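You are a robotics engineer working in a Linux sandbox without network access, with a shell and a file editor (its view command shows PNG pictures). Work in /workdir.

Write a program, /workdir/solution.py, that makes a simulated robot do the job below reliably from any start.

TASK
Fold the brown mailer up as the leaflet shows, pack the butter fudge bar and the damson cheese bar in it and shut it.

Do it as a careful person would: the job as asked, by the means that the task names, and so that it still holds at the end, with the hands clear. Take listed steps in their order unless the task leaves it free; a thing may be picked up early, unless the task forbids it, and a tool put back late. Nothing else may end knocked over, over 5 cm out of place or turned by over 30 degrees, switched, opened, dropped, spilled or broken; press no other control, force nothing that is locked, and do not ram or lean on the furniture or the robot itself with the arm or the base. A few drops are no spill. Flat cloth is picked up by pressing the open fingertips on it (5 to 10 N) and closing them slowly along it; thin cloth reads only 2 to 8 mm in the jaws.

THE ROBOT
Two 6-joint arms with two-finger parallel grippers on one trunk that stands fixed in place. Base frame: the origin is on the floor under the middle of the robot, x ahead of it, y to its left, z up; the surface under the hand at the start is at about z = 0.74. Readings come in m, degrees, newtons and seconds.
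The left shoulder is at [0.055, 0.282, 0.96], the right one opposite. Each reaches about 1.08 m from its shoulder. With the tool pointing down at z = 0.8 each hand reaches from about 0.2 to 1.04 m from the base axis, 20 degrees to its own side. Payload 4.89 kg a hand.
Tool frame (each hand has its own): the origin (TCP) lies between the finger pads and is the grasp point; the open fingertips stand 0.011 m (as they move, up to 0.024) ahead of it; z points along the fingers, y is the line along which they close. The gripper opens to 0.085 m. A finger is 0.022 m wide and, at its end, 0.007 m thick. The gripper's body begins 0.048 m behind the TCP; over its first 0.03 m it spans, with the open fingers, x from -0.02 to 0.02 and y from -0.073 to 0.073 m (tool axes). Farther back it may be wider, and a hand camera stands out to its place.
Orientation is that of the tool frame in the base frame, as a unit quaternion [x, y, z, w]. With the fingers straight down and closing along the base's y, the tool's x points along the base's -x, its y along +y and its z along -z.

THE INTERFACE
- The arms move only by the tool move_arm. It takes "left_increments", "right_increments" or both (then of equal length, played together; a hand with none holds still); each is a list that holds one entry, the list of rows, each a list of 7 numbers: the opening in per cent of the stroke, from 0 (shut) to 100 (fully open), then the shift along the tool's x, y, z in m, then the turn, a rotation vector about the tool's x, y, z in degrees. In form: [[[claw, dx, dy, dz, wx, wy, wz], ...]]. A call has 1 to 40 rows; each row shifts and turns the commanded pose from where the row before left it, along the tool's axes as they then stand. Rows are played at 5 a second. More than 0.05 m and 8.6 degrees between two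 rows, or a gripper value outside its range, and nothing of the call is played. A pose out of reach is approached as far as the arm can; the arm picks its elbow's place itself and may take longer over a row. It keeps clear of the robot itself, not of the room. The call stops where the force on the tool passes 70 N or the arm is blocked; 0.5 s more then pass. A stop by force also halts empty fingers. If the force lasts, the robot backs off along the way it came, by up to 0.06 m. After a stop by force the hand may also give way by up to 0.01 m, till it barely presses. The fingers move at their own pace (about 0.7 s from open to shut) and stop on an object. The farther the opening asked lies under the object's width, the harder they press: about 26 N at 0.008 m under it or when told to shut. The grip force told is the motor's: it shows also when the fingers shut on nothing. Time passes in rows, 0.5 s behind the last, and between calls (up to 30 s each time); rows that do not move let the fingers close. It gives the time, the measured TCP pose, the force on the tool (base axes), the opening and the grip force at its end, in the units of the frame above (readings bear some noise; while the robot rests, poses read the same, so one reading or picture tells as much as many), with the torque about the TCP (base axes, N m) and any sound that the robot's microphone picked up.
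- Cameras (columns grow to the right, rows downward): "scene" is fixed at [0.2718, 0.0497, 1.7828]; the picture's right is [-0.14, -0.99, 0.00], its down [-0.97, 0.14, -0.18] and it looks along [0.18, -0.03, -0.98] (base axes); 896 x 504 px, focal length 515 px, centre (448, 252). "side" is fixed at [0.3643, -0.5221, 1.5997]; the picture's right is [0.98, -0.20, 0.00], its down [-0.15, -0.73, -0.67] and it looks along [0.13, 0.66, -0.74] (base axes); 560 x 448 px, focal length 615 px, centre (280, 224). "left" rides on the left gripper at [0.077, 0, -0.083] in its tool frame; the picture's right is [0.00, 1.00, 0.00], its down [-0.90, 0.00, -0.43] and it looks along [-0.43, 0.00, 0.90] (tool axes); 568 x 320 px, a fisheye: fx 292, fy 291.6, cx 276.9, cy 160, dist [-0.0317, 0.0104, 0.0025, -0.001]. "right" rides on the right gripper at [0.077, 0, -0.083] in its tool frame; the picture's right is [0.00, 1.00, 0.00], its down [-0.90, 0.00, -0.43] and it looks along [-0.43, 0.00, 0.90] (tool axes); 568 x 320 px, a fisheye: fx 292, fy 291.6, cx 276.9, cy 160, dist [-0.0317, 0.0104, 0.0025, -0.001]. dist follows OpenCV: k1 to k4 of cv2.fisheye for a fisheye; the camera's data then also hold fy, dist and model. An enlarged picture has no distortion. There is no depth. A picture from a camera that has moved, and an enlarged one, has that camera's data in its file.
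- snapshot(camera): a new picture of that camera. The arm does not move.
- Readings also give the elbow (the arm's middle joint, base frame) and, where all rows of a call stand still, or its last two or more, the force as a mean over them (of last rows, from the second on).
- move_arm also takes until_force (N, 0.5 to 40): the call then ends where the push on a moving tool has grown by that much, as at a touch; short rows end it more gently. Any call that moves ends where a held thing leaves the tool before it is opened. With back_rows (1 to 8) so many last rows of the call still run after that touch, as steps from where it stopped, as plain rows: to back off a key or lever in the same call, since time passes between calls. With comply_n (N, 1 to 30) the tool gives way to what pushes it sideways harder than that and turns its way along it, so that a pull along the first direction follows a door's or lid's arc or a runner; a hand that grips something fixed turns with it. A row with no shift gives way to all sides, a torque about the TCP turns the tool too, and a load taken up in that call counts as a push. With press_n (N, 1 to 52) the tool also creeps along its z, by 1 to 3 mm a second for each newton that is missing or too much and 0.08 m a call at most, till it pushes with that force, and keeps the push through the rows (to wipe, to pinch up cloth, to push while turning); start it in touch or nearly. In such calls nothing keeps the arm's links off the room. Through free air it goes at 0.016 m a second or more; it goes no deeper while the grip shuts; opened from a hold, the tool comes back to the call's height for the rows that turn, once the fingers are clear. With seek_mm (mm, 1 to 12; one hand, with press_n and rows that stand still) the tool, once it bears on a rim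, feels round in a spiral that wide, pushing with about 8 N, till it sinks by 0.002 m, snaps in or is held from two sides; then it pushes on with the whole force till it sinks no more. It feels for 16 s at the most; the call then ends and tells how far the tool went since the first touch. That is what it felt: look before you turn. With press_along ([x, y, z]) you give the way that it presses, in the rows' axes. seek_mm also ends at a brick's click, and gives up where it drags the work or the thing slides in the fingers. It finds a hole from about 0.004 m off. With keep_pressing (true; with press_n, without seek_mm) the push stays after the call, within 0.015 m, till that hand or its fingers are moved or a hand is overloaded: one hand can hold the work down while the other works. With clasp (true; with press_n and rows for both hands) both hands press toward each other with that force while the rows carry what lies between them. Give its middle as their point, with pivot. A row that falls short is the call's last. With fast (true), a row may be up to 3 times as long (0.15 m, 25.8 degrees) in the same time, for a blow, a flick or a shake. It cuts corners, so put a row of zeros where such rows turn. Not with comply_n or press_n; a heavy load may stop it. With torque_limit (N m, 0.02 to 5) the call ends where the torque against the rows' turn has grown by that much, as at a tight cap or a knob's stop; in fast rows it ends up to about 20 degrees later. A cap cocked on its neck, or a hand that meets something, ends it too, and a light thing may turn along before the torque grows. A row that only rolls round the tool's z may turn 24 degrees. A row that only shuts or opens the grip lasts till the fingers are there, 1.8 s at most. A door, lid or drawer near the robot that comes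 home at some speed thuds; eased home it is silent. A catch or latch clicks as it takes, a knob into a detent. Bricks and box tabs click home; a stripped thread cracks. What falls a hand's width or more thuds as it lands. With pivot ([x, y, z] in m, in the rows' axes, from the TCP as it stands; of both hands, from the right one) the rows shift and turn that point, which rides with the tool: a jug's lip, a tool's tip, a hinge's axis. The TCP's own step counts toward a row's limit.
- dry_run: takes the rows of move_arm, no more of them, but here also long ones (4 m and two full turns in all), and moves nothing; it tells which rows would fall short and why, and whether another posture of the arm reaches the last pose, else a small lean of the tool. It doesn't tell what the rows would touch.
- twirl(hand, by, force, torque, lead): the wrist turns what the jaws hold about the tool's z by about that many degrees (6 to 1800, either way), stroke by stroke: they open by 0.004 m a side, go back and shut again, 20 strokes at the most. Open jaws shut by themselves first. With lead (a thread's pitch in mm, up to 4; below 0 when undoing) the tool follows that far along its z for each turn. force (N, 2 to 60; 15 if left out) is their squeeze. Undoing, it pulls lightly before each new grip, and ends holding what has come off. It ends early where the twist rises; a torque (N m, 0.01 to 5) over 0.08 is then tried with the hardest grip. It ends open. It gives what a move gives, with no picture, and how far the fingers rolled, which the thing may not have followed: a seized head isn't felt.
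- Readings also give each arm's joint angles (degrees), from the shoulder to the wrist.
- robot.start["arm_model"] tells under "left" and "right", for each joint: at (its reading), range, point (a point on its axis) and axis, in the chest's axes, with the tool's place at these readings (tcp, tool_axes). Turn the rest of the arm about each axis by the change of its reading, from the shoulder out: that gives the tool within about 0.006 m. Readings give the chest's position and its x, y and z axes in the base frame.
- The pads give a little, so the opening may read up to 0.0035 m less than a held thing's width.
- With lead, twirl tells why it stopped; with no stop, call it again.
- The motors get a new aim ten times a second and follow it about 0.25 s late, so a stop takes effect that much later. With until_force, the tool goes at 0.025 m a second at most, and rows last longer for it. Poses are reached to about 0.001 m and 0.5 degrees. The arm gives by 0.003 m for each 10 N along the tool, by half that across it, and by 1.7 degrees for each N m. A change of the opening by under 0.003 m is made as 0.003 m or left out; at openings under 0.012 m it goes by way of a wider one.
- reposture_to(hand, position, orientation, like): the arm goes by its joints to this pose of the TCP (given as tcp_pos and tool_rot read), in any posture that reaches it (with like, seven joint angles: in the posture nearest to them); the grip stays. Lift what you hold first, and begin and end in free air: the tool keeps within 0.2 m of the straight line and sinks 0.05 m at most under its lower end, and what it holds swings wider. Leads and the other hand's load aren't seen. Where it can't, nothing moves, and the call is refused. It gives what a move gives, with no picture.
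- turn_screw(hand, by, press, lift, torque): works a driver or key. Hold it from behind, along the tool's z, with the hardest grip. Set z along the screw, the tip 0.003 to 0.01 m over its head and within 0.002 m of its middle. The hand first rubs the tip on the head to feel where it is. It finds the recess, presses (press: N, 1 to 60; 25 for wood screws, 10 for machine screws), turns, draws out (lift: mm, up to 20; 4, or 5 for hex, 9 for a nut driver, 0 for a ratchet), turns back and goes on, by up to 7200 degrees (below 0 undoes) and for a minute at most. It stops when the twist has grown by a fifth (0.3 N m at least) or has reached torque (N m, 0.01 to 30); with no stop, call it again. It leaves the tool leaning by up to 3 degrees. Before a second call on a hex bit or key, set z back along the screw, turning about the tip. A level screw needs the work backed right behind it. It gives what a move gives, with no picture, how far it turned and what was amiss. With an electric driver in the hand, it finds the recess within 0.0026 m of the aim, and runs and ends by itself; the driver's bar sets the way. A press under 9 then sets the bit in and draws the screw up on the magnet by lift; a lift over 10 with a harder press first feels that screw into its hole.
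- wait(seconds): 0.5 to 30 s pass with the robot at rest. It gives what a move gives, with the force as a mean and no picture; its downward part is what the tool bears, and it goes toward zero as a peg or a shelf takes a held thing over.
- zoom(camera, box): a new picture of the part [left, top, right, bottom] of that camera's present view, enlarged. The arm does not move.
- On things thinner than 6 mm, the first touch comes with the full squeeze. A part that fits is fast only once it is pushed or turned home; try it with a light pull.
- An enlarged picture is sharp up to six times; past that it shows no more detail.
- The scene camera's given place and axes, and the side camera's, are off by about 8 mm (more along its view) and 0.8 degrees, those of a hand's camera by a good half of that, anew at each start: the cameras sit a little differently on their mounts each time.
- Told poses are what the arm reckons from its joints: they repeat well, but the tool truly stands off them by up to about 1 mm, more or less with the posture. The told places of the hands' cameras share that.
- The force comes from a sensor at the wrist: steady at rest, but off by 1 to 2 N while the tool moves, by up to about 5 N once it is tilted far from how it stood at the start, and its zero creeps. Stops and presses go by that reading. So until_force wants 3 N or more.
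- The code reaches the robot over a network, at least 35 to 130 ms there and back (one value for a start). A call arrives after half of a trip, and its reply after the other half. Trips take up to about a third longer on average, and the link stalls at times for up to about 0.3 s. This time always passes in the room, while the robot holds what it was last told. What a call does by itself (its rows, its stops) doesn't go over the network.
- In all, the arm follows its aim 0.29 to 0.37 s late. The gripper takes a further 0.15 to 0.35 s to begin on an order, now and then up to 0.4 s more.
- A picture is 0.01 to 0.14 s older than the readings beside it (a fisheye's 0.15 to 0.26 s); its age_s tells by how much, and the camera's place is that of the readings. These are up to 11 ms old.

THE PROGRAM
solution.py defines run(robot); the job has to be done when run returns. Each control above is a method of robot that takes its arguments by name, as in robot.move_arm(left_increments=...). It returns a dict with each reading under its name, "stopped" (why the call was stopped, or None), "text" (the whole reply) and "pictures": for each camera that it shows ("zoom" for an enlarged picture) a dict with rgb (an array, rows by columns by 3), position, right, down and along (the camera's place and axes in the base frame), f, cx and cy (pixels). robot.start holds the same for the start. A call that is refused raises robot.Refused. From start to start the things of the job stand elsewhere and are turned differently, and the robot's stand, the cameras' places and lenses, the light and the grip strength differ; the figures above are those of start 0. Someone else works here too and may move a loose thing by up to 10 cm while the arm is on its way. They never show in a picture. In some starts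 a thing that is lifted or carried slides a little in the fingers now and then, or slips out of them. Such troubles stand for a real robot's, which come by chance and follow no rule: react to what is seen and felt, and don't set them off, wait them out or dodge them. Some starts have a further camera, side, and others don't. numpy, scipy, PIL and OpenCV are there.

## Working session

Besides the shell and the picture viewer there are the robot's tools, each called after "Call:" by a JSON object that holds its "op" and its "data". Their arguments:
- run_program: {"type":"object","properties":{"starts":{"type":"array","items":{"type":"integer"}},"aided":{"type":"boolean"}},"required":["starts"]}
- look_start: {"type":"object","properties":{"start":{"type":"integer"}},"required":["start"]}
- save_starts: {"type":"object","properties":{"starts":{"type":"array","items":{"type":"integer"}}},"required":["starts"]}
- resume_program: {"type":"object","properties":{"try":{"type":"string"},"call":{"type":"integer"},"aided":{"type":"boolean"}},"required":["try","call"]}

Start 0 reads:
time: 0.0
left_tcp_pos: [0.5829, 0.268, 1.0422]
left_tool_rot: [0.001, 1.0, -0.001, 0.001]
left_contact_force: [0.0, 0.0, 0.0]
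left_ft_torque: [0.0, 0.0, 0.0]
left_opening: 0.0852
left_gripper_force: 0.1
left_joint angles: [1.9, 6.5, 0.0, 98.0, 104.6, 89.9, 1.8]
left_elbow: [0.1079, 0.4111, 1.382]
right_tcp_pos: [0.683, -0.3112, 1.025]
right_tool_rot: [0.0, 1.0, 0.0, -0.001]
right_contact_force: [0.0, 0.0, 0.0]
right_ft_torque: [0.0, 0.0, 0.0]
right_opening: 0.0852
right_gripper_force: 0.1
right_joint angles: [-2.4, 18.9, 0.0, 85.1, 103.9, 90.0, -2.4]
right_elbow: [0.1978, -0.419, 1.3621]
chest position: [-0.0001, 0.0001, 0.9601]
chest axes: [[1.0, 0.0004, 0.0], [-0.0004, 1.0, 0.0], [0.0, 0.0, 1.0]]
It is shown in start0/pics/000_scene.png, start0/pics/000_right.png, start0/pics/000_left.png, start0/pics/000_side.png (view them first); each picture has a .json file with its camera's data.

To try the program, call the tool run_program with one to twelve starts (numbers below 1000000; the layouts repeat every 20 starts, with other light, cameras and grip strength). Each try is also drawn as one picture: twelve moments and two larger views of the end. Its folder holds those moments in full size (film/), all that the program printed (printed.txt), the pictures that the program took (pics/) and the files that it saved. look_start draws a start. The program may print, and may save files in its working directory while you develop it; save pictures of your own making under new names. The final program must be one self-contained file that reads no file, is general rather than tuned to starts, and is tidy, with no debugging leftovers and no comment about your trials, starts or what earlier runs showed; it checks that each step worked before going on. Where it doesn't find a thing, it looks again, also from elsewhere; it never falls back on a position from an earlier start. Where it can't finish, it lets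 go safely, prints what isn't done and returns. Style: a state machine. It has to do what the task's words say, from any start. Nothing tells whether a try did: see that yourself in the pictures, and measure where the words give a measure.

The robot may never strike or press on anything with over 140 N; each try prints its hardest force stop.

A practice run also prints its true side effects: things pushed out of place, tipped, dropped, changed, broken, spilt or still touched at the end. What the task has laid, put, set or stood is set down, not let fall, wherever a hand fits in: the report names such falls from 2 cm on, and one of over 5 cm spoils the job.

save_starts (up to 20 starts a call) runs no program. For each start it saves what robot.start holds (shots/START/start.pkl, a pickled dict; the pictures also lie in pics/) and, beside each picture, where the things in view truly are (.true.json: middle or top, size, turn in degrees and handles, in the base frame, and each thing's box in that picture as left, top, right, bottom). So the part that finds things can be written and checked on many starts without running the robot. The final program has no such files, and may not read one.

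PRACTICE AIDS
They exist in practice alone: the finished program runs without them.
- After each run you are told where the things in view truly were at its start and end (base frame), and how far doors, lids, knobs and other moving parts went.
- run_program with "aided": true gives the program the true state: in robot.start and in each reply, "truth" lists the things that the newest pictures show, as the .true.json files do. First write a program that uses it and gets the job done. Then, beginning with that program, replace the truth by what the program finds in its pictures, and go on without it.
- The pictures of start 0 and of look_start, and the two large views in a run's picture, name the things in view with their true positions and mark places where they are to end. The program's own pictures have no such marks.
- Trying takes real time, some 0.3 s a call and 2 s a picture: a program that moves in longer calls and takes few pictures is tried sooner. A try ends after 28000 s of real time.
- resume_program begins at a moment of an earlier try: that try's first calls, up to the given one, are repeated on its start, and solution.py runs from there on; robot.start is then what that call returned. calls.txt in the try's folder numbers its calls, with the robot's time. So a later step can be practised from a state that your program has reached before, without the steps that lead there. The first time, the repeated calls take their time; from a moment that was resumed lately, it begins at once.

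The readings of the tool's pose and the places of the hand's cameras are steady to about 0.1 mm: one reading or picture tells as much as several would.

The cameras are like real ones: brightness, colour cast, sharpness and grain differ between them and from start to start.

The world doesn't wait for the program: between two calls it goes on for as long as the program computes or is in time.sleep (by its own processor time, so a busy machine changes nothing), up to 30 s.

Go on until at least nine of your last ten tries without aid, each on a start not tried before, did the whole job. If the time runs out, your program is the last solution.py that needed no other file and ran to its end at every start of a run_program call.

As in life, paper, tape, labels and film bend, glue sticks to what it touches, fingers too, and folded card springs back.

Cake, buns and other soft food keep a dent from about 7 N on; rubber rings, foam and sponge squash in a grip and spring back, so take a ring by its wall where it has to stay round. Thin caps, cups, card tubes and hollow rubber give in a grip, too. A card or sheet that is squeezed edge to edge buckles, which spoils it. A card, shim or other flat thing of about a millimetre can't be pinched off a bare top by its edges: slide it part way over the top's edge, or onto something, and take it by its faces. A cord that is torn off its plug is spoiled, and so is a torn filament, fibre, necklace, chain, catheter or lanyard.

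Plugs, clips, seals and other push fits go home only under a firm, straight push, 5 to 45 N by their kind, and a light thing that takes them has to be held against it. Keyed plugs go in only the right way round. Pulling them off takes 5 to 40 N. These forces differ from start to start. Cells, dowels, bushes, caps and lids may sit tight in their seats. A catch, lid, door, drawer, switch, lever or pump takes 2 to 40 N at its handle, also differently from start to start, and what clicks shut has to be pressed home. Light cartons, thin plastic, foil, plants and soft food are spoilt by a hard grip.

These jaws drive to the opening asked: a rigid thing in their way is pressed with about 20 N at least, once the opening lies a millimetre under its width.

```bash
cd /workdir; ls -laR . | head -60; nproc; free -g; python3 -c "import sys; print(sys.version)"; pip list 2>/dev/null | head -50
```

```text
.:
total 16
drwxr-xr-x  4 agent agent 4096 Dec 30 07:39 .
drwxr-xr-x 22 root  root  4096 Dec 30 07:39 ..
drwxr-xr-x  2 agent agent 4096 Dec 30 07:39 pics
drwxr-xr-x  3 agent agent 4096 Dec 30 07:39 start0

./pics:
total 8
drwxr-xr-x 2 agent agent 4096 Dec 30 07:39 .
drwxr-xr-x 4 agent agent 4096 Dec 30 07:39 ..

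./start0:
total 12
drwxr-xr-x 3 agent agent 4096 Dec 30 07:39 .
drwxr-xr-x 4 agent agent 4096 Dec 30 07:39 ..
drwxr-xr-x 2 agent agent 4096 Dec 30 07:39 pics

./start0/pics:
total 1536
drwxr-xr-x 2 agent agent   4096 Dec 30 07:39 .
drwxr-xr-x 3 agent agent   4096 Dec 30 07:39 ..
-rw-r--r-- 1 agent agent    272 Jan  1  1970 000_left.json
-rw-r--r-- 1 agent agent 278411 Jan  1  1970 000_left.png
-rw-r--r-- 1 agent agent    270 Jan  1  1970 000_right.json
-rw-r--r-- 1 agent agent 249351 Jan  1  1970 000_right.png
-rw-r--r-- 1 agent agent    199 Jan  1  1970 000_scene.json
-rw-r--r-- 1 agent agent 665481 Jan  1  1970 000_scene.png
-rw-r--r-- 1 agent agent    198 Jan  1  1970 000_side.json
-rw-r--r-- 1 agent agent 350192 Jan  1  1970 000_side.png
2
               total        used        free      shared  buff/cache   available
Mem:               3           0           3           0           0           3
Swap:              0           0           0
3.13.15 (main, Aug  5 2026, 12:25:43) [GCC 15.3.0]
```

View /workdir/start0/pics/000_scene.png

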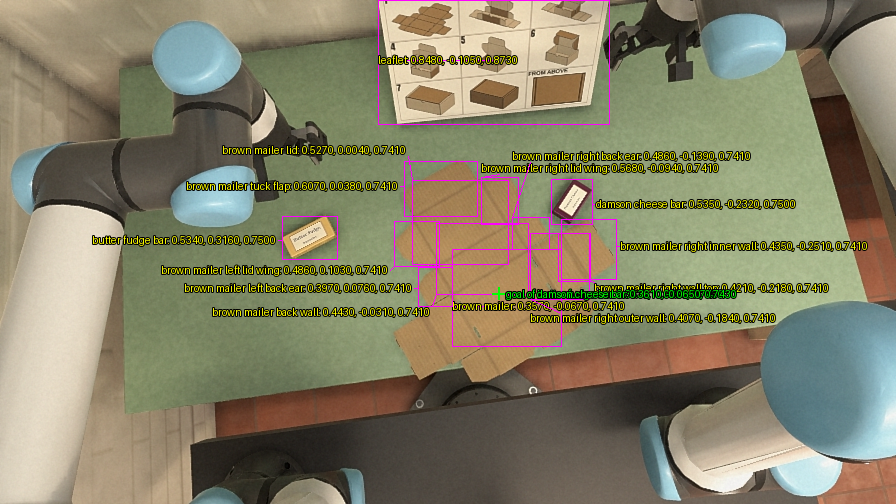

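View /workdir/start0/pics/000_side.png

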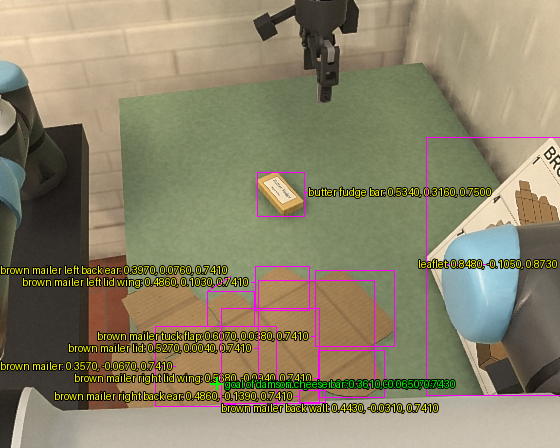

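View /workdir/start0/pics/000_left.png

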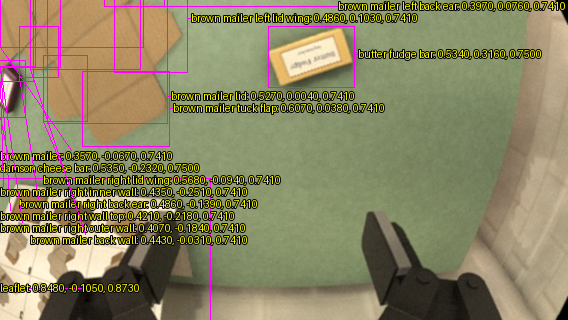

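View /workdir/start0/pics/000_right.png

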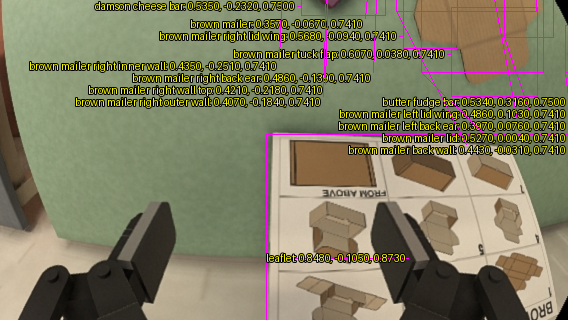

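Call:
{"op": "save_starts", "data": {"starts": [0,1,2,3,4,5,6,7,8,9,10,11,12,13,14,15,16,17,18,19]}}

```text
shots/0: start.pkl, pics/000_scene.true.json, pics/000_right.true.json, pics/000_left.true.json, pics/000_side.true.json
shots/1: start.pkl, pics/000_scene.true.json, pics/000_right.true.json, pics/000_left.true.json, pics/000_side.true.json
shots/2: start.pkl, pics/000_scene.true.json, pics/000_right.true.json, pics/000_left.true.json, pics/000_side.true.json
shots/3: start.pkl, pics/000_scene.true.json, pics/000_right.true.json, pics/000_left.true.json, pics/000_side.true.json
shots/4: start.pkl, pics/000_scene.true.json, pics/000_right.true.json, pics/000_left.true.json, pics/000_side.true.json
shots/5: start.pkl, pics/000_scene.true.json, pics/000_right.true.json, pics/000_left.true.json, pics/000_side.true.json
shots/6: start.pkl, pics/000_scene.true.json, pics/000_right.true.json, pics/000_left.true.json, pics/000_side.true.json
shots/7: start.pkl, pics/000_scene.true.json, pics/000_right.true.json, pics/000_left.true.json, pics/000_side.true.json
shots/8: start.pkl, pics/000_scene.true.json, pics/000_right.true.json, pics/000_left.true.json, pics/000_side.true.json
shots/9: start.pkl, pics/000_scene.true.json, pics/000_right.true.json, pics/000_left.true.json, pics/000_side.true.json
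shots/10: start.pkl, pics/000_scene.true.json, pics/000_right.true.json, pics/000_left.true.json, pics/000_side.true.json
shots/11: start.pkl, pics/000_scene.true.json, pics/000_right.true.json, pics/000_left.true.json, pics/000_side.true.json
shots/12: start.pkl, pics/000_scene.true.json, pics/000_right.true.json, pics/000_left.true.json, pics/000_side.true.json
shots/13: start.pkl, pics/000_scene.true.json, pics/000_right.true.json, pics/000_left.true.json, pics/000_side.true.json
shots/14: start.pkl, pics/000_scene.true.json, pics/000_right.true.json, pics/000_left.true.json, pics/000_side.true.json
shots/15: start.pkl, pics/000_scene.true.json, pics/000_right.true.json, pics/000_left.true.json, pics/000_side.true.json
shots/16: start.pkl, pics/000_scene.true.json, pics/000_right.true.json, pics/000_left.true.json, pics/000_side.true.json
shots/17: start.pkl, pics/000_scene.true.json, pics/000_right.true.json, pics/000_left.true.json, pics/000_side.true.json
shots/18: start.pkl, pics/000_scene.true.json, pics/000_right.true.json, pics/000_left.true.json, pics/000_side.true.json
shots/19: start.pkl, pics/000_scene.true.json, pics/000_right.true.json, pics/000_left.true.json, pics/000_side.true.json
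```

```bash
cd /workdir; cat start0/pics/*.json; python3 -c "
import numpy, scipy, PIL, cv2
print(numpy.__version__, scipy.__version__, PIL.__version__, cv2.__version__)"; python3 -c "import mujoco" ; python3 -c "import matplotlib"
```

```text
{"position": [0.5054, 0.269, 1.1254], "right": [-0.0006, 1.0, -0.0017], "down": [0.9016, 0.0013, 0.4327], "along": [0.4327, -0.0013, -0.9016], "f": 292.0, "cx": 276.9, "cy": 160.0, "fy": 291.6, "dist": [-0.0317, 0.0104, 0.0025, -0.001], "model": "fisheye", "age_s": 0.212}{"position": [0.6066, -0.312, 1.1079], "right": [-0.002, 1.0, 0.0007], "down": [0.9031, 0.0015, 0.4294], "along": [0.4294, 0.0016, -0.9031], "f": 292.0, "cx": 276.9, "cy": 160.0, "fy": 291.6, "dist": [-0.0317, 0.0104, 0.0025, -0.001], "model": "fisheye", "age_s": 0.243}{"position": [0.2718, 0.0497, 1.7828], "right": [-0.1435, -0.9897, 0.0], "down": [-0.9737, 0.1411, -0.1789], "along": [0.1771, -0.0257, -0.9839], "f": 514.6, "cx": 448.0, "cy": 252.0, "age_s": 0.067}{"position": [0.3643, -0.5221, 1.5997], "right": [0.9796, -0.2012, 0.0], "down": [-0.1494, -0.7275, -0.6697], "along": [0.1347, 0.656, -0.7426], "f": 615.4, "cx": 280.0, "cy": 224.0, "age_s": 0.096}2.3.5 1.16.1 12.3.0 4.12.0Traceback (most recent call last):
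  File "<string>", line 1, in <module>
    import matplotlib
ModuleNotFoundError: No module named 'matplotlib'
```

```bash
cd /workdir; ls shots/0 shots/0/pics; python3 -m json.tool shots/0/pics/000_scene.true.json | tr -d ' \n' | sed 's/},{/},\n{/g'; echo; python3 -c "
import pickle
d=pickle.load(open('shots/0/start.pkl','rb'))
for k,v in d.items():
    if k=='pictures':
        for c,p in v.items(): print(c,{kk:(vv if kk!='rgb' else vv.shape) for kk,vv in p.items()})
    else: print(k,repr(v))
"; python3 -c "import mujoco; print(mujoco.__version__)"
```

```text
shots/0:
pics
start.pkl

shots/0/pics:
000_left.json
000_left.png
000_left.true.json
000_right.json
000_right.png
000_right.true.json
000_scene.json
000_scene.png
000_scene.true.json
000_side.json
000_side.png
000_side.true.json
{"time_s":0.0,"things":[{"name":"brownmailer","centre":[0.357,-0.067,0.741],"size":[0.186,0.118,0.003],"yaw":-67.0,"tilt":0,"foot_top_z":[0.74,0.743],"box":[452,249,561,346]},
{"name":"butterfudgebar","centre":[0.534,0.316,0.75],"size":[0.1,0.048,0.02],"yaw":-70.0,"tilt":0,"foot_top_z":[0.74,0.76],"box":[282,216,337,259]},
{"name":"brownmailerinside","top":[0.361,-0.065,0.743],"size":[0.142,0.091],"yaw":-67.0},
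{"name":"damsoncheesebar","centre":[0.535,-0.232,0.75],"size":[0.085,0.046,0.02],"yaw":-42.0,"tilt":0,"foot_top_z":[0.74,0.76],"box":[551,179,592,224]},
{"name":"leaflet","centre":[0.848,-0.105,0.873],"size":[0.42,0.193,0.265],"yaw":-92.0,"tilt":0,"foot_top_z":[0.74,1.005],"box":[378,0,609,124]},
{"name":"brownmailerleftlidwing","centre":[0.486,0.103,0.741],"handles":[[0.487,0.131,0.741]],"moves":"turns","axis":[0.92,0.39,0.0],"pivot":[0.494,0.079,0.741],"now":0.0,"shut_open":[90.0,0.0],"box":[394,221,439,266]},
{"name":"brownmailerrightlidwing","centre":[0.568,-0.094,0.741],"handles":[[0.589,-0.113,0.741]],"moves":"turns","axis":[-0.92,-0.39,0.0],"pivot":[0.557,-0.072,0.741],"now":0.0,"shut_open":[90.0,0.0],"box":[481,177,518,224]},
{"name":"brownmailertuckflap","centre":[0.607,0.038,0.741],"handles":[[0.628,0.046,0.741]],"moves":"turns","axis":[0.39,-0.92,0.0],"pivot":[0.579,0.026,0.741],"now":-0.0,"shut_open":[90.0,0.0],"box":[404,161,477,216]},
{"name":"brownmailerrightinnerwall","centre":[0.435,-0.251,0.741],"handles":[[0.445,-0.275,0.741]],"moves":"turns","axis":[-0.92,-0.39,0.0],"pivot":[0.422,-0.221,0.741],"now":0.0,"shut_open":[90.0,0.0],"box":[561,219,616,279]},
{"name":"brownmailerrightbackear","centre":[0.486,-0.139,0.741],"handles":[[0.491,-0.159,0.741]],"moves":"turns","axis":[-0.92,-0.39,0.0],"pivot":[0.478,-0.114,0.741],"now":0.0,"shut_open":[90.0,0.0],"box":[512,217,549,249]},
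{"name":"brownmailerrightwalltop","centre":[0.421,-0.218,0.741],"moves":"turns","axis":[-0.92,-0.39,0.0],"pivot":[0.419,-0.215,0.741],"now":0.0,"shut_open":[90.0,0.0],"box":[558,233,590,281]},
{"name":"brownmailerleftbackear","centre":[0.397,0.076,0.741],"handles":[[0.385,0.093,0.741]],"moves":"turns","axis":[0.92,0.39,0.0],"pivot":[0.409,0.052,0.741],"now":0.0,"shut_open":[90.0,0.0],"box":[418,267,452,306]},
{"name":"brownmailerlid","centre":[0.527,0.004,0.741],"moves":"turns","axis":[0.39,-0.92,0.0],"pivot":[0.474,-0.018,0.741],"now":-0.0,"shut_open":[90.0,0.0],"box":[412,180,508,264]},
{"name":"brownmailerrightouterwall","centre":[0.407,-0.184,0.741],"moves":"turns","axis":[-0.92,-0.39,0.0],"pivot":[0.394,-0.153,0.741],"now":-0.0,"shut_open":[90.0,0.0],"box":[530,233,589,299]},
{"name":"brownmailerbackwall","centre":[0.443,-0.031,0.741],"moves":"turns","axis":[0.39,-0.92,0.0],"pivot":[0.412,-0.044,0.741],"now":-0.0,"shut_open":[90.0,0.0],"box":[436,223,528,294]}]}
stopped None
text 'time: 0.0\nleft_tcp_pos: [0.5829, 0.268, 1.0422]\nleft_tool_rot: [0.001, 1.0, -0.001, 0.001]\nleft_contact_force: [0.0, 0.0, 0.0]\nleft_ft_torque: [0.0, 0.0, 0.0]\nleft_opening: 0.0852\nleft_gripper_force: 0.1\nleft_joint angles: [1.9, 6.5, 0.0, 98.0, 104.6, 89.9, 1.8]\nleft_elbow: [0.1079, 0.4111, 1.382]\nright_tcp_pos: [0.683, -0.3112, 1.025]\nright_tool_rot: [0.0, 1.0, 0.0, -0.001]\nright_contact_force: [0.0, 0.0, 0.0]\nright_ft_torque: [0.0, 0.0, 0.0]\nright_opening: 0.0852\nright_gripper_force: 0.1\nright_joint angles: [-2.4, 18.9, 0.0, 85.1, 103.9, 90.0, -2.4]\nright_elbow: [0.1978, -0.419, 1.3621]\nchest position: [-0.0001, 0.0001, 0.9601]\nchest axes: [[1.0, 0.0004, 0.0], [-0.0004, 1.0, 0.0], [0.0, 0.0, 1.0]]'
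time 0.0
left_tcp_pos [0.5829, 0.268, 1.0422]
left_tool_rot [0.001, 1.0, -0.001, 0.001]
left_contact_force [0.0, 0.0, 0.0]
left_ft_torque [0.0, 0.0, 0.0]
left_opening 0.0852
left_gripper_force 0.1
left_joint angles [1.9, 6.5, 0.0, 98.0, 104.6, 89.9, 1.8]
left_elbow [0.1079, 0.4111, 1.382]
right_tcp_pos [0.683, -0.3112, 1.025]
right_tool_rot [0.0, 1.0, 0.0, -0.001]
right_contact_force [0.0, 0.0, 0.0]
right_ft_torque [0.0, 0.0, 0.0]
right_opening 0.0852
right_gripper_force 0.1
right_joint angles [-2.4, 18.9, 0.0, 85.1, 103.9, 90.0, -2.4]
right_elbow [0.1978, -0.419, 1.3621]
chest position [-0.0001, 0.0001, 0.9601]
chest axes [[1.0, 0.0004, 0.0], [-0.0004, 1.0, 0.0], [0.0, 0.0, 1.0]]
scene {'position': array([0.2718, 0.0497, 1.7828]), 'right': array([-0.1435, -0.9897,  0.    ]), 'down': array([-0.9737,  0.1411, -0.1789]), 'along': array([ 0.1771, -0.0257, -0.9839]), 'f': 514.6, 'cx': 448.0, 'cy': 252.0, 'age_s': 0.067, 'rgb': (504, 896, 3)}
right {'position': array([ 0.6066, -0.312 ,  1.1079]), 'right': array([-2.e-03,  1.e+00,  7.e-04]), 'down': array([0.9031, 0.0015, 0.4294]), 'along': array([ 0.4294,  0.0016, -0.9031]), 'f': 292.0, 'cx': 276.9, 'cy': 160.0, 'fy': 291.6, 'dist': array([-0.0317,  0.0104,  0.0025, -0.001 ]), 'model': 'fisheye', 'age_s': 0.243, 'rgb': (320, 568, 3)}
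left {'position': array([0.5054, 0.269 , 1.1254]), 'right': array([-6.0e-04,  1.0e+00, -1.7e-03]), 'down': array([0.9016, 0.0013, 0.4327]), 'along': array([ 0.4327, -0.0013, -0.9016]), 'f': 292.0, 'cx': 276.9, 'cy': 160.0, 'fy': 291.6, 'dist': array([-0.0317,  0.0104,  0.0025, -0.001 ]), 'model': 'fisheye', 'age_s': 0.212, 'rgb': (320, 568, 3)}
side {'position': array([ 0.3643, -0.5221,  1.5997]), 'right': array([ 0.9796, -0.2012,  0.    ]), 'down': array([-0.1494, -0.7275, -0.6697]), 'along': array([ 0.1347,  0.656 , -0.7426]), 'f': 615.4, 'cx': 280.0, 'cy': 224.0, 'age_s': 0.096, 'rgb': (448, 560, 3)}
arm_model {'left': {'at': [1.93, 6.48, 0.0, 98.01, 104.61, 89.91, 1.83], 'range': [[-170.0, 170.0], [-95.0, 112.0], [0.0, 0.0], [2.0, 164.0], [-66.0, 273.0], [-170.0, 170.0], [-175.0, 175.0]], 'point': [[0.06, 0.42, 0.0], [0.0554, 0.2821, 0.0], [0.0554, 0.2821, 0.0], [0.1077, 0.4114, 0.4223], [0.487, 0.3986, 0.3242], [0.4827, 0.2717, 0.3242], [0.5829, 0.2681, 0.2244]], 'axis': [[0.0, 0.0, -1.0], [0.0337, 0.9994, 0.0], [0.0, 0.0, 0.0], [0.0337, 0.9994, 0.0], [-0.0337, -0.9994, 0.0], [0.9994, -0.0337, 0.0021], [-0.0021, 0.0016, 1.0]], 'slides': [False, False, False, False, False, False, False], 'tcp': [0.5832, 0.2679, 0.0824], 'tool_axes': [[-1.0, 0.0017, -0.0021], [0.0017, 1.0, -0.0016], [0.0021, -0.0016, -1.0]]}, 'right': {'at': [-2.37, 18.92, 0.0, 85.06, 103.89, 89.97, -2.36], 'range': [[-170.0, 170.0], [-95.0, 112.0], [0.0, 0.0], [2.0, 164.0], [-66.0, 273.0], [-170.0, 170.0], [-175.0, 175.0]], 'point': [[0.06, -0.42, 0.0], [0.0657, -0.2821, 0.0], [0.0657, -0.2821, 0.0], [0.198, -0.4187, 0.402], [0.578, -0.4344, 0.3074], [0.5833, -0.3075, 0.3074], [0.6831, -0.3116, 0.2072]], 'axis': [[0.0, 0.0, 1.0], [0.0414, 0.9991, 0.0], [0.0, 0.0, 0.0], [0.0414, 0.9991, 0.0], [-0.0414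, -0.9991, 0.0], [-0.9991, 0.0414, 0.0015], [-0.0014, 0.0007, -1.0]], 'slides': [False, False, False, False, False, False, False], 'tcp': [0.6829, -0.3115, 0.0652], 'tool_axes': [[-1.0, 0.0003, 0.0014], [0.0003, 1.0, 0.0007], [-0.0014, 0.0007, -1.0]]}}
3.10.0
```

View /workdir/shots/0/pics/000_scene.png

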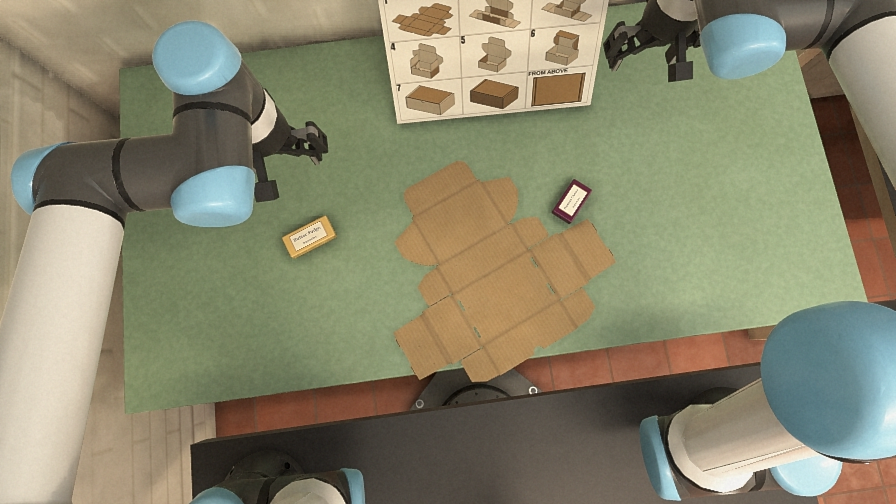

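```bash
cd /workdir; cat > /tmp/mont.py <<'E'
import cv2, numpy as np
for k in range(0,20,6):
    ims=[cv2.imread(f'shots/{i}/pics/000_scene.png') for i in range(k,min(20,k+6))]
    for j,im in enumerate(ims): cv2.putText(im,str(k+j),(10,40),0,1.3,(0,0,255),3)
    while len(ims)<6: ims.append(np.zeros_like(ims[0]))
    cv2.imwrite(f'pics/mont{k}.png',np.vstack([np.hstack(ims[i:i+2]) for i in (0,2,4)]))
E
python3 /tmp/mont.py
python3 - <<'E'
import json,glob,pickle
for i in range(20):
    T={}
    for f in glob.glob(f'/workdir/shots/{i}/pics/*.true.json'):
        for t in json.load(open(f))['things']: T[t['name']]=t
    print(i,[ (n,t.get('centre',t.get('top')),t['size'],t['yaw']) for n,t in T.items() if 'size' in t])
    d=pickle.load(open(f'/workdir/shots/{i}/start.pkl','rb'))
    print('    ',d['left_tcp_pos'],d['right_tcp_pos'],d['chest position'],d['chest axes'][0],d['pictures']['scene']['position'],d['pictures']['scene']['f'], list(d['pictures']))
E
```

```text
0 [('brown mailer', [0.357, -0.067, 0.741], [0.186, 0.118, 0.003], -67.0), ('butter fudge bar', [0.534, 0.316, 0.75], [0.1, 0.048, 0.02], -70.0), ('brown mailer inside', [0.361, -0.065, 0.743], [0.142, 0.091], -67.0), ('damson cheese bar', [0.535, -0.232, 0.75], [0.085, 0.046, 0.02], -42.0), ('leaflet', [0.848, -0.105, 0.873], [0.42, 0.193, 0.265], -92.0)]
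     [0.5829, 0.268, 1.0422] [0.683, -0.3112, 1.025] [-0.0001, 0.0001, 0.9601] [1.0, 0.0004, 0.0] [0.2718 0.0497 1.7828] 514.6 ['scene', 'right', 'left', 'side']
1 [('brown mailer', [0.595, 0.089, 0.741], [0.186, 0.118, 0.003], -145.0), ('butter fudge bar', [0.603, 0.396, 0.75], [0.1, 0.048, 0.02], -153.0), ('brown mailer inside', [0.597, 0.085, 0.743], [0.142, 0.091], -145.0), ('damson cheese bar', [0.647, -0.319, 0.75], [0.085, 0.046, 0.02], -32.0)]
     [0.5647, 0.3057, 1.075] [0.6315, -0.1716, 0.9833] [-0.0001, 0.0, 0.9601] [1.0, 0.0004, 0.0] [0.3054 0.1082 1.7521] 483.8 ['scene', 'right', 'left', 'side']
2 [('brown mailer', [0.499, -0.126, 0.741], [0.186, 0.118, 0.003], 66.0), ('butter fudge bar', [0.57, 0.188, 0.75], [0.1, 0.048, 0.02], -156.0), ('brown mailer inside', [0.495, -0.125, 0.743], [0.142, 0.091], 66.0), ('damson cheese bar', [0.634, -0.382, 0.75], [0.085, 0.046, 0.02], -32.0), ('leaflet', [0.885, -0.096, 0.873], [0.42, 0.193, 0.265], -88.0)]
     [0.5492, 0.1138, 1.0813] [0.6437, -0.4066, 0.9766] [0.0, -0.0, 0.9599] [1.0, 0.0, 0.0] [ 0.1687 -0.0039  1.7009] 531.2 ['scene', 'right', 'left', 'side']
3 [('brown mailer', [0.488, 0.071, 0.741], [0.186, 0.118, 0.003], -86.0), ('butter fudge bar', [0.469, 0.395, 0.75], [0.1, 0.048, 0.02], 154.0), ('brown mailer inside', [0.492, 0.071, 0.743], [0.142, 0.091], -86.0), ('damson cheese bar', [0.508, -0.238, 0.75], [0.085, 0.046, 0.02], 163.0)]
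     [0.6339, 0.3572, 1.0058] [0.5531, -0.0876, 1.0497] [-0.0, -0.0, 0.96] [1.0, 0.0, 0.0] [0.3261 0.0842 1.7709] 553.4 ['scene', 'right', 'left', 'side']
4 [('brown mailer', [0.612, 0.04, 0.741], [0.186, 0.118, 0.003], -141.0), ('butter fudge bar', [0.597, 0.352, 0.75], [0.1, 0.048, 0.02], 96.0), ('brown mailer inside', [0.615, 0.037, 0.743], [0.142, 0.091], -141.0), ('damson cheese bar', [0.657, -0.334, 0.75], [0.085, 0.046, 0.02], -142.0)]
     [0.6628, 0.378, 0.9799] [0.6833, -0.2365, 1.0141] [-0.0001, -0.0002, 0.9598] [1.0, 0.0, 0.0] [0.4038 0.1059 1.7593] 463.6 ['scene', 'right', 'left', 'side']
5 [('brown mailer', [0.59, 0.139, 0.741], [0.186, 0.118, 0.003], -103.0), ('butter fudge bar', [0.734, 0.37, 0.75], [0.1, 0.048, 0.02], 165.0), ('brown mailer inside', [0.594, 0.138, 0.743], [0.142, 0.091], -103.0), ('damson cheese bar', [0.732, -0.195, 0.75], [0.085, 0.046, 0.02], 179.0)]
     [0.6596, 0.3695, 1.0535] [0.55, -0.1087, 1.0535] [0.0, -0.0001, 0.96] [1.0, 0.0, 0.0] [0.3766 0.2421 1.6869] 562.5 ['scene', 'right', 'left', 'side']
6 [('brown mailer', [0.554, -0.071, 0.741], [0.186, 0.118, 0.003], -118.0), ('butter fudge bar', [0.709, 0.405, 0.75], [0.1, 0.048, 0.02], -54.0), ('brown mailer inside', [0.557, -0.073, 0.743], [0.142, 0.091], -118.0), ('damson cheese bar', [0.829, -0.315, 0.75], [0.085, 0.046, 0.02], -175.0)]
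     [0.6612, 0.2448, 1.0518] [0.6617, -0.379, 1.0144] [0.0, 0.0, 0.96] [1.0, 0.0004, 0.0] [ 0.3991 -0.0312  1.819 ] 569.1 ['scene', 'right', 'left', 'side']
7 [('brown mailer', [0.508, 0.041, 0.741], [0.186, 0.118, 0.003], -87.0), ('butter fudge bar', [0.593, 0.296, 0.75], [0.1, 0.048, 0.02], -8.0), ('brown mailer inside', [0.512, 0.042, 0.743], [0.142, 0.091], -87.0), ('damson cheese bar', [0.649, -0.237, 0.75], [0.085, 0.046, 0.02], -26.0), ('leaflet', [0.954, -0.063, 0.873], [0.42, 0.193, 0.265], -91.0)]
     [0.5721, 0.3544, 1.0721] [0.6446, -0.1812, 1.0135] [0.0, 0.0001, 0.96] [1.0, 0.0, 0.0] [0.3659 0.1714 1.7314] 481.6 ['scene', 'right', 'left', 'side']
8 [('brown mailer', [0.662, -0.16, 0.741], [0.186, 0.118, 0.003], 0.0), ('butter fudge bar', [0.773, 0.239, 0.75], [0.1, 0.048, 0.02], 101.0), ('brown mailer inside', [0.662, -0.156, 0.743], [0.142, 0.091], 0.0), ('damson cheese bar', [0.721, -0.452, 0.75], [0.085, 0.046, 0.02], -132.0)]
     [0.6527, 0.1221, 0.9806] [0.5012, -0.3842, 1.0667] [0.0001, 0.0, 0.96] [1.0, 0.0004, 0.0] [0.4633 0.0436 1.7627] 662.8 ['scene', 'right', 'left', 'side']
9 [('brown mailer', [0.417, 0.019, 0.741], [0.186, 0.118, 0.003], -119.0), ('butter fudge bar', [0.572, 0.336, 0.75], [0.1, 0.048, 0.02], -73.0), ('brown mailer inside', [0.42, 0.017, 0.743], [0.142, 0.091], -119.0), ('damson cheese bar', [0.422, -0.356, 0.75], [0.085, 0.046, 0.02], 172.0)]
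     [0.6029, 0.2453, 1.0213] [0.601, -0.1985, 0.9735] [-0.0, 0.0, 0.9601] [1.0, 0.0, 0.0] [0.2541 0.0589 1.8277] 615.9 ['scene', 'right', 'left', 'side']
10 [('brown mailer', [0.51, 0.044, 0.741], [0.186, 0.118, 0.003], -99.0), ('butter fudge bar', [0.757, 0.374, 0.75], [0.1, 0.048, 0.02], 60.0), ('brown mailer inside', [0.514, 0.043, 0.743], [0.142, 0.091], -99.0), ('damson cheese bar', [0.57, -0.247, 0.75], [0.085, 0.046, 0.02], -131.0)]
     [0.6544, 0.429, 1.022] [0.6432, -0.1723, 1.0307] [0.0001, -0.0003, 0.9601] [1.0, 0.0004, 0.0] [0.4355 0.1727 1.7528] 564.5 ['scene', 'right', 'left', 'side']
11 [('brown mailer', [0.483, -0.024, 0.741], [0.186, 0.118, 0.003], -85.0), ('butter fudge bar', [0.408, 0.266, 0.75], [0.1, 0.048, 0.02], -41.0), ('brown mailer inside', [0.487, -0.024, 0.743], [0.142, 0.091], -85.0), ('damson cheese bar', [0.669, -0.449, 0.75], [0.085, 0.046, 0.02], 62.0)]
     [0.5376, 0.1588, 1.0064] [0.6251, -0.3181, 1.0323] [0.0001, -0.0, 0.96] [1.0, 0.0004, 0.0] [ 0.1722 -0.2375  1.7751] 612.3 ['scene', 'right', 'left', 'side']
12 [('brown mailer', [0.594, -0.105, 0.741], [0.186, 0.118, 0.003], -126.0), ('butter fudge bar', [0.704, 0.29, 0.75], [0.1, 0.048, 0.02], -155.0), ('brown mailer inside', [0.597, -0.107, 0.743], [0.142, 0.091], -126.0), ('damson cheese bar', [0.643, -0.393, 0.75], [0.085, 0.046, 0.02], -81.0)]
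     [0.5496, 0.1092, 0.9932] [0.6211, -0.4321, 1.0179] [0.0001, -0.0001, 0.9599] [1.0, 0.0, 0.0] [0.4467 0.0236 1.7638] 617.6 ['scene', 'right', 'left', 'side']
13 [('brown mailer', [0.381, -0.046, 0.741], [0.186, 0.118, 0.003], -59.0), ('butter fudge bar', [0.53, 0.222, 0.75], [0.1, 0.048, 0.02], 154.0), ('brown mailer inside', [0.385, -0.044, 0.743], [0.142, 0.091], -59.0), ('damson cheese bar', [0.513, -0.349, 0.75], [0.085, 0.046, 0.02], -139.0), ('leaflet', [0.802, 0.044, 0.873], [0.42, 0.193, 0.265], -76.0)]
     [0.5405, 0.148, 1.0566] [0.5874, -0.304, 1.0313] [0.0001, 0.0, 0.96] [1.0, 0.0, 0.0] [ 0.2865 -0.0038  1.7263] 529.5 ['scene', 'right', 'left', 'side']
14 [('brown mailer', [0.5, 0.049, 0.741], [0.186, 0.118, 0.003], -78.0), ('butter fudge bar', [0.549, 0.434, 0.75], [0.1, 0.048, 0.02], 76.0), ('brown mailer inside', [0.504, 0.05, 0.743], [0.142, 0.091], -78.0), ('damson cheese bar', [0.628, -0.257, 0.75], [0.085, 0.046, 0.02], 88.0)]
     [0.5111, 0.2317, 1.0292] [0.5401, -0.1514, 1.0048] [0.0001, -0.0001, 0.96] [1.0, 0.0, 0.0] [ 0.4082 -0.1441  1.743 ] 433.1 ['scene', 'right', 'left', 'side']
15 [('brown mailer', [0.436, 0.053, 0.741], [0.186, 0.118, 0.003], -105.0), ('butter fudge bar', [0.586, 0.371, 0.75], [0.1, 0.048, 0.02], -61.0), ('brown mailer inside', [0.44, 0.052, 0.743], [0.142, 0.091], -105.0), ('damson cheese bar', [0.48, -0.307, 0.75], [0.085, 0.046, 0.02], -14.0), ('leaflet', [0.861, 0.133, 0.873], [0.42, 0.193, 0.265], -88.0)]
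     [0.6497, 0.4223, 1.0667] [0.6954, -0.1873, 0.9788] [-0.0001, -0.0001, 0.9599] [1.0, 0.0, 0.0] [0.3533 0.2615 1.7647] 483.5 ['scene', 'right', 'left', 'side']
16 [('brown mailer', [0.458, -0.141, 0.741], [0.186, 0.118, 0.003], -79.0), ('butter fudge bar', [0.648, 0.313, 0.75], [0.1, 0.048, 0.02], -72.0), ('brown mailer inside', [0.462, -0.141, 0.743], [0.142, 0.091], -79.0), ('damson cheese bar', [0.612, -0.279, 0.75], [0.085, 0.046, 0.02], -120.0)]
     [0.5983, 0.181, 0.9803] [0.5382, -0.3004, 1.0239] [-0.0, -0.0002, 0.96] [1.0, 0.0, 0.0] [ 0.2411 -0.067   1.7558] 581.7 ['scene', 'right', 'left', 'side']
17 [('brown mailer', [0.522, -0.026, 0.741], [0.186, 0.118, 0.003], -105.0), ('butter fudge bar', [0.648, 0.255, 0.75], [0.1, 0.048, 0.02], 128.0), ('brown mailer inside', [0.526, -0.027, 0.743], [0.142, 0.091], -105.0), ('damson cheese bar', [0.696, -0.331, 0.75], [0.085, 0.046, 0.02], 148.0)]
     [0.5968, 0.1782, 1.0569] [0.5128, -0.3116, 1.008] [-0.0001, -0.0001, 0.9601] [1.0, 0.0004, 0.0] [ 0.2679 -0.021   1.7216] 604.2 ['scene', 'right', 'left', 'side']
18 [('brown mailer', [0.443, 0.04, 0.741], [0.186, 0.118, 0.003], -60.0), ('butter fudge bar', [0.524, 0.347, 0.75], [0.1, 0.048, 0.02], -159.0), ('brown mailer inside', [0.446, 0.042, 0.743], [0.142, 0.091], -60.0), ('damson cheese bar', [0.463, -0.354, 0.75], [0.085, 0.046, 0.02], 139.0)]
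     [0.5614, 0.3127, 1.0567] [0.5162, -0.2182, 1.0131] [-0.0, -0.0, 0.9601] [1.0, 0.0, 0.0] [0.25   0.2318 1.7855] 538.9 ['scene', 'right', 'left', 'side']
19 [('brown mailer', [0.522, -0.148, 0.741], [0.186, 0.118, 0.003], 24.0), ('butter fudge bar', [0.581, 0.275, 0.75], [0.1, 0.048, 0.02], 5.0), ('brown mailer inside', [0.52, -0.144, 0.743], [0.142, 0.091], 24.0), ('damson cheese bar', [0.684, -0.334, 0.75], [0.085, 0.046, 0.02], 31.0)]
     [0.5525, 0.0931, 0.9808] [0.616, -0.3347, 1.0185] [-0.0, -0.0001, 0.9599] [1.0, 0.0004, 0.0] [ 0.6258 -0.0416  1.7653] 525.4 ['scene', 'right', 'left', 'side']
```

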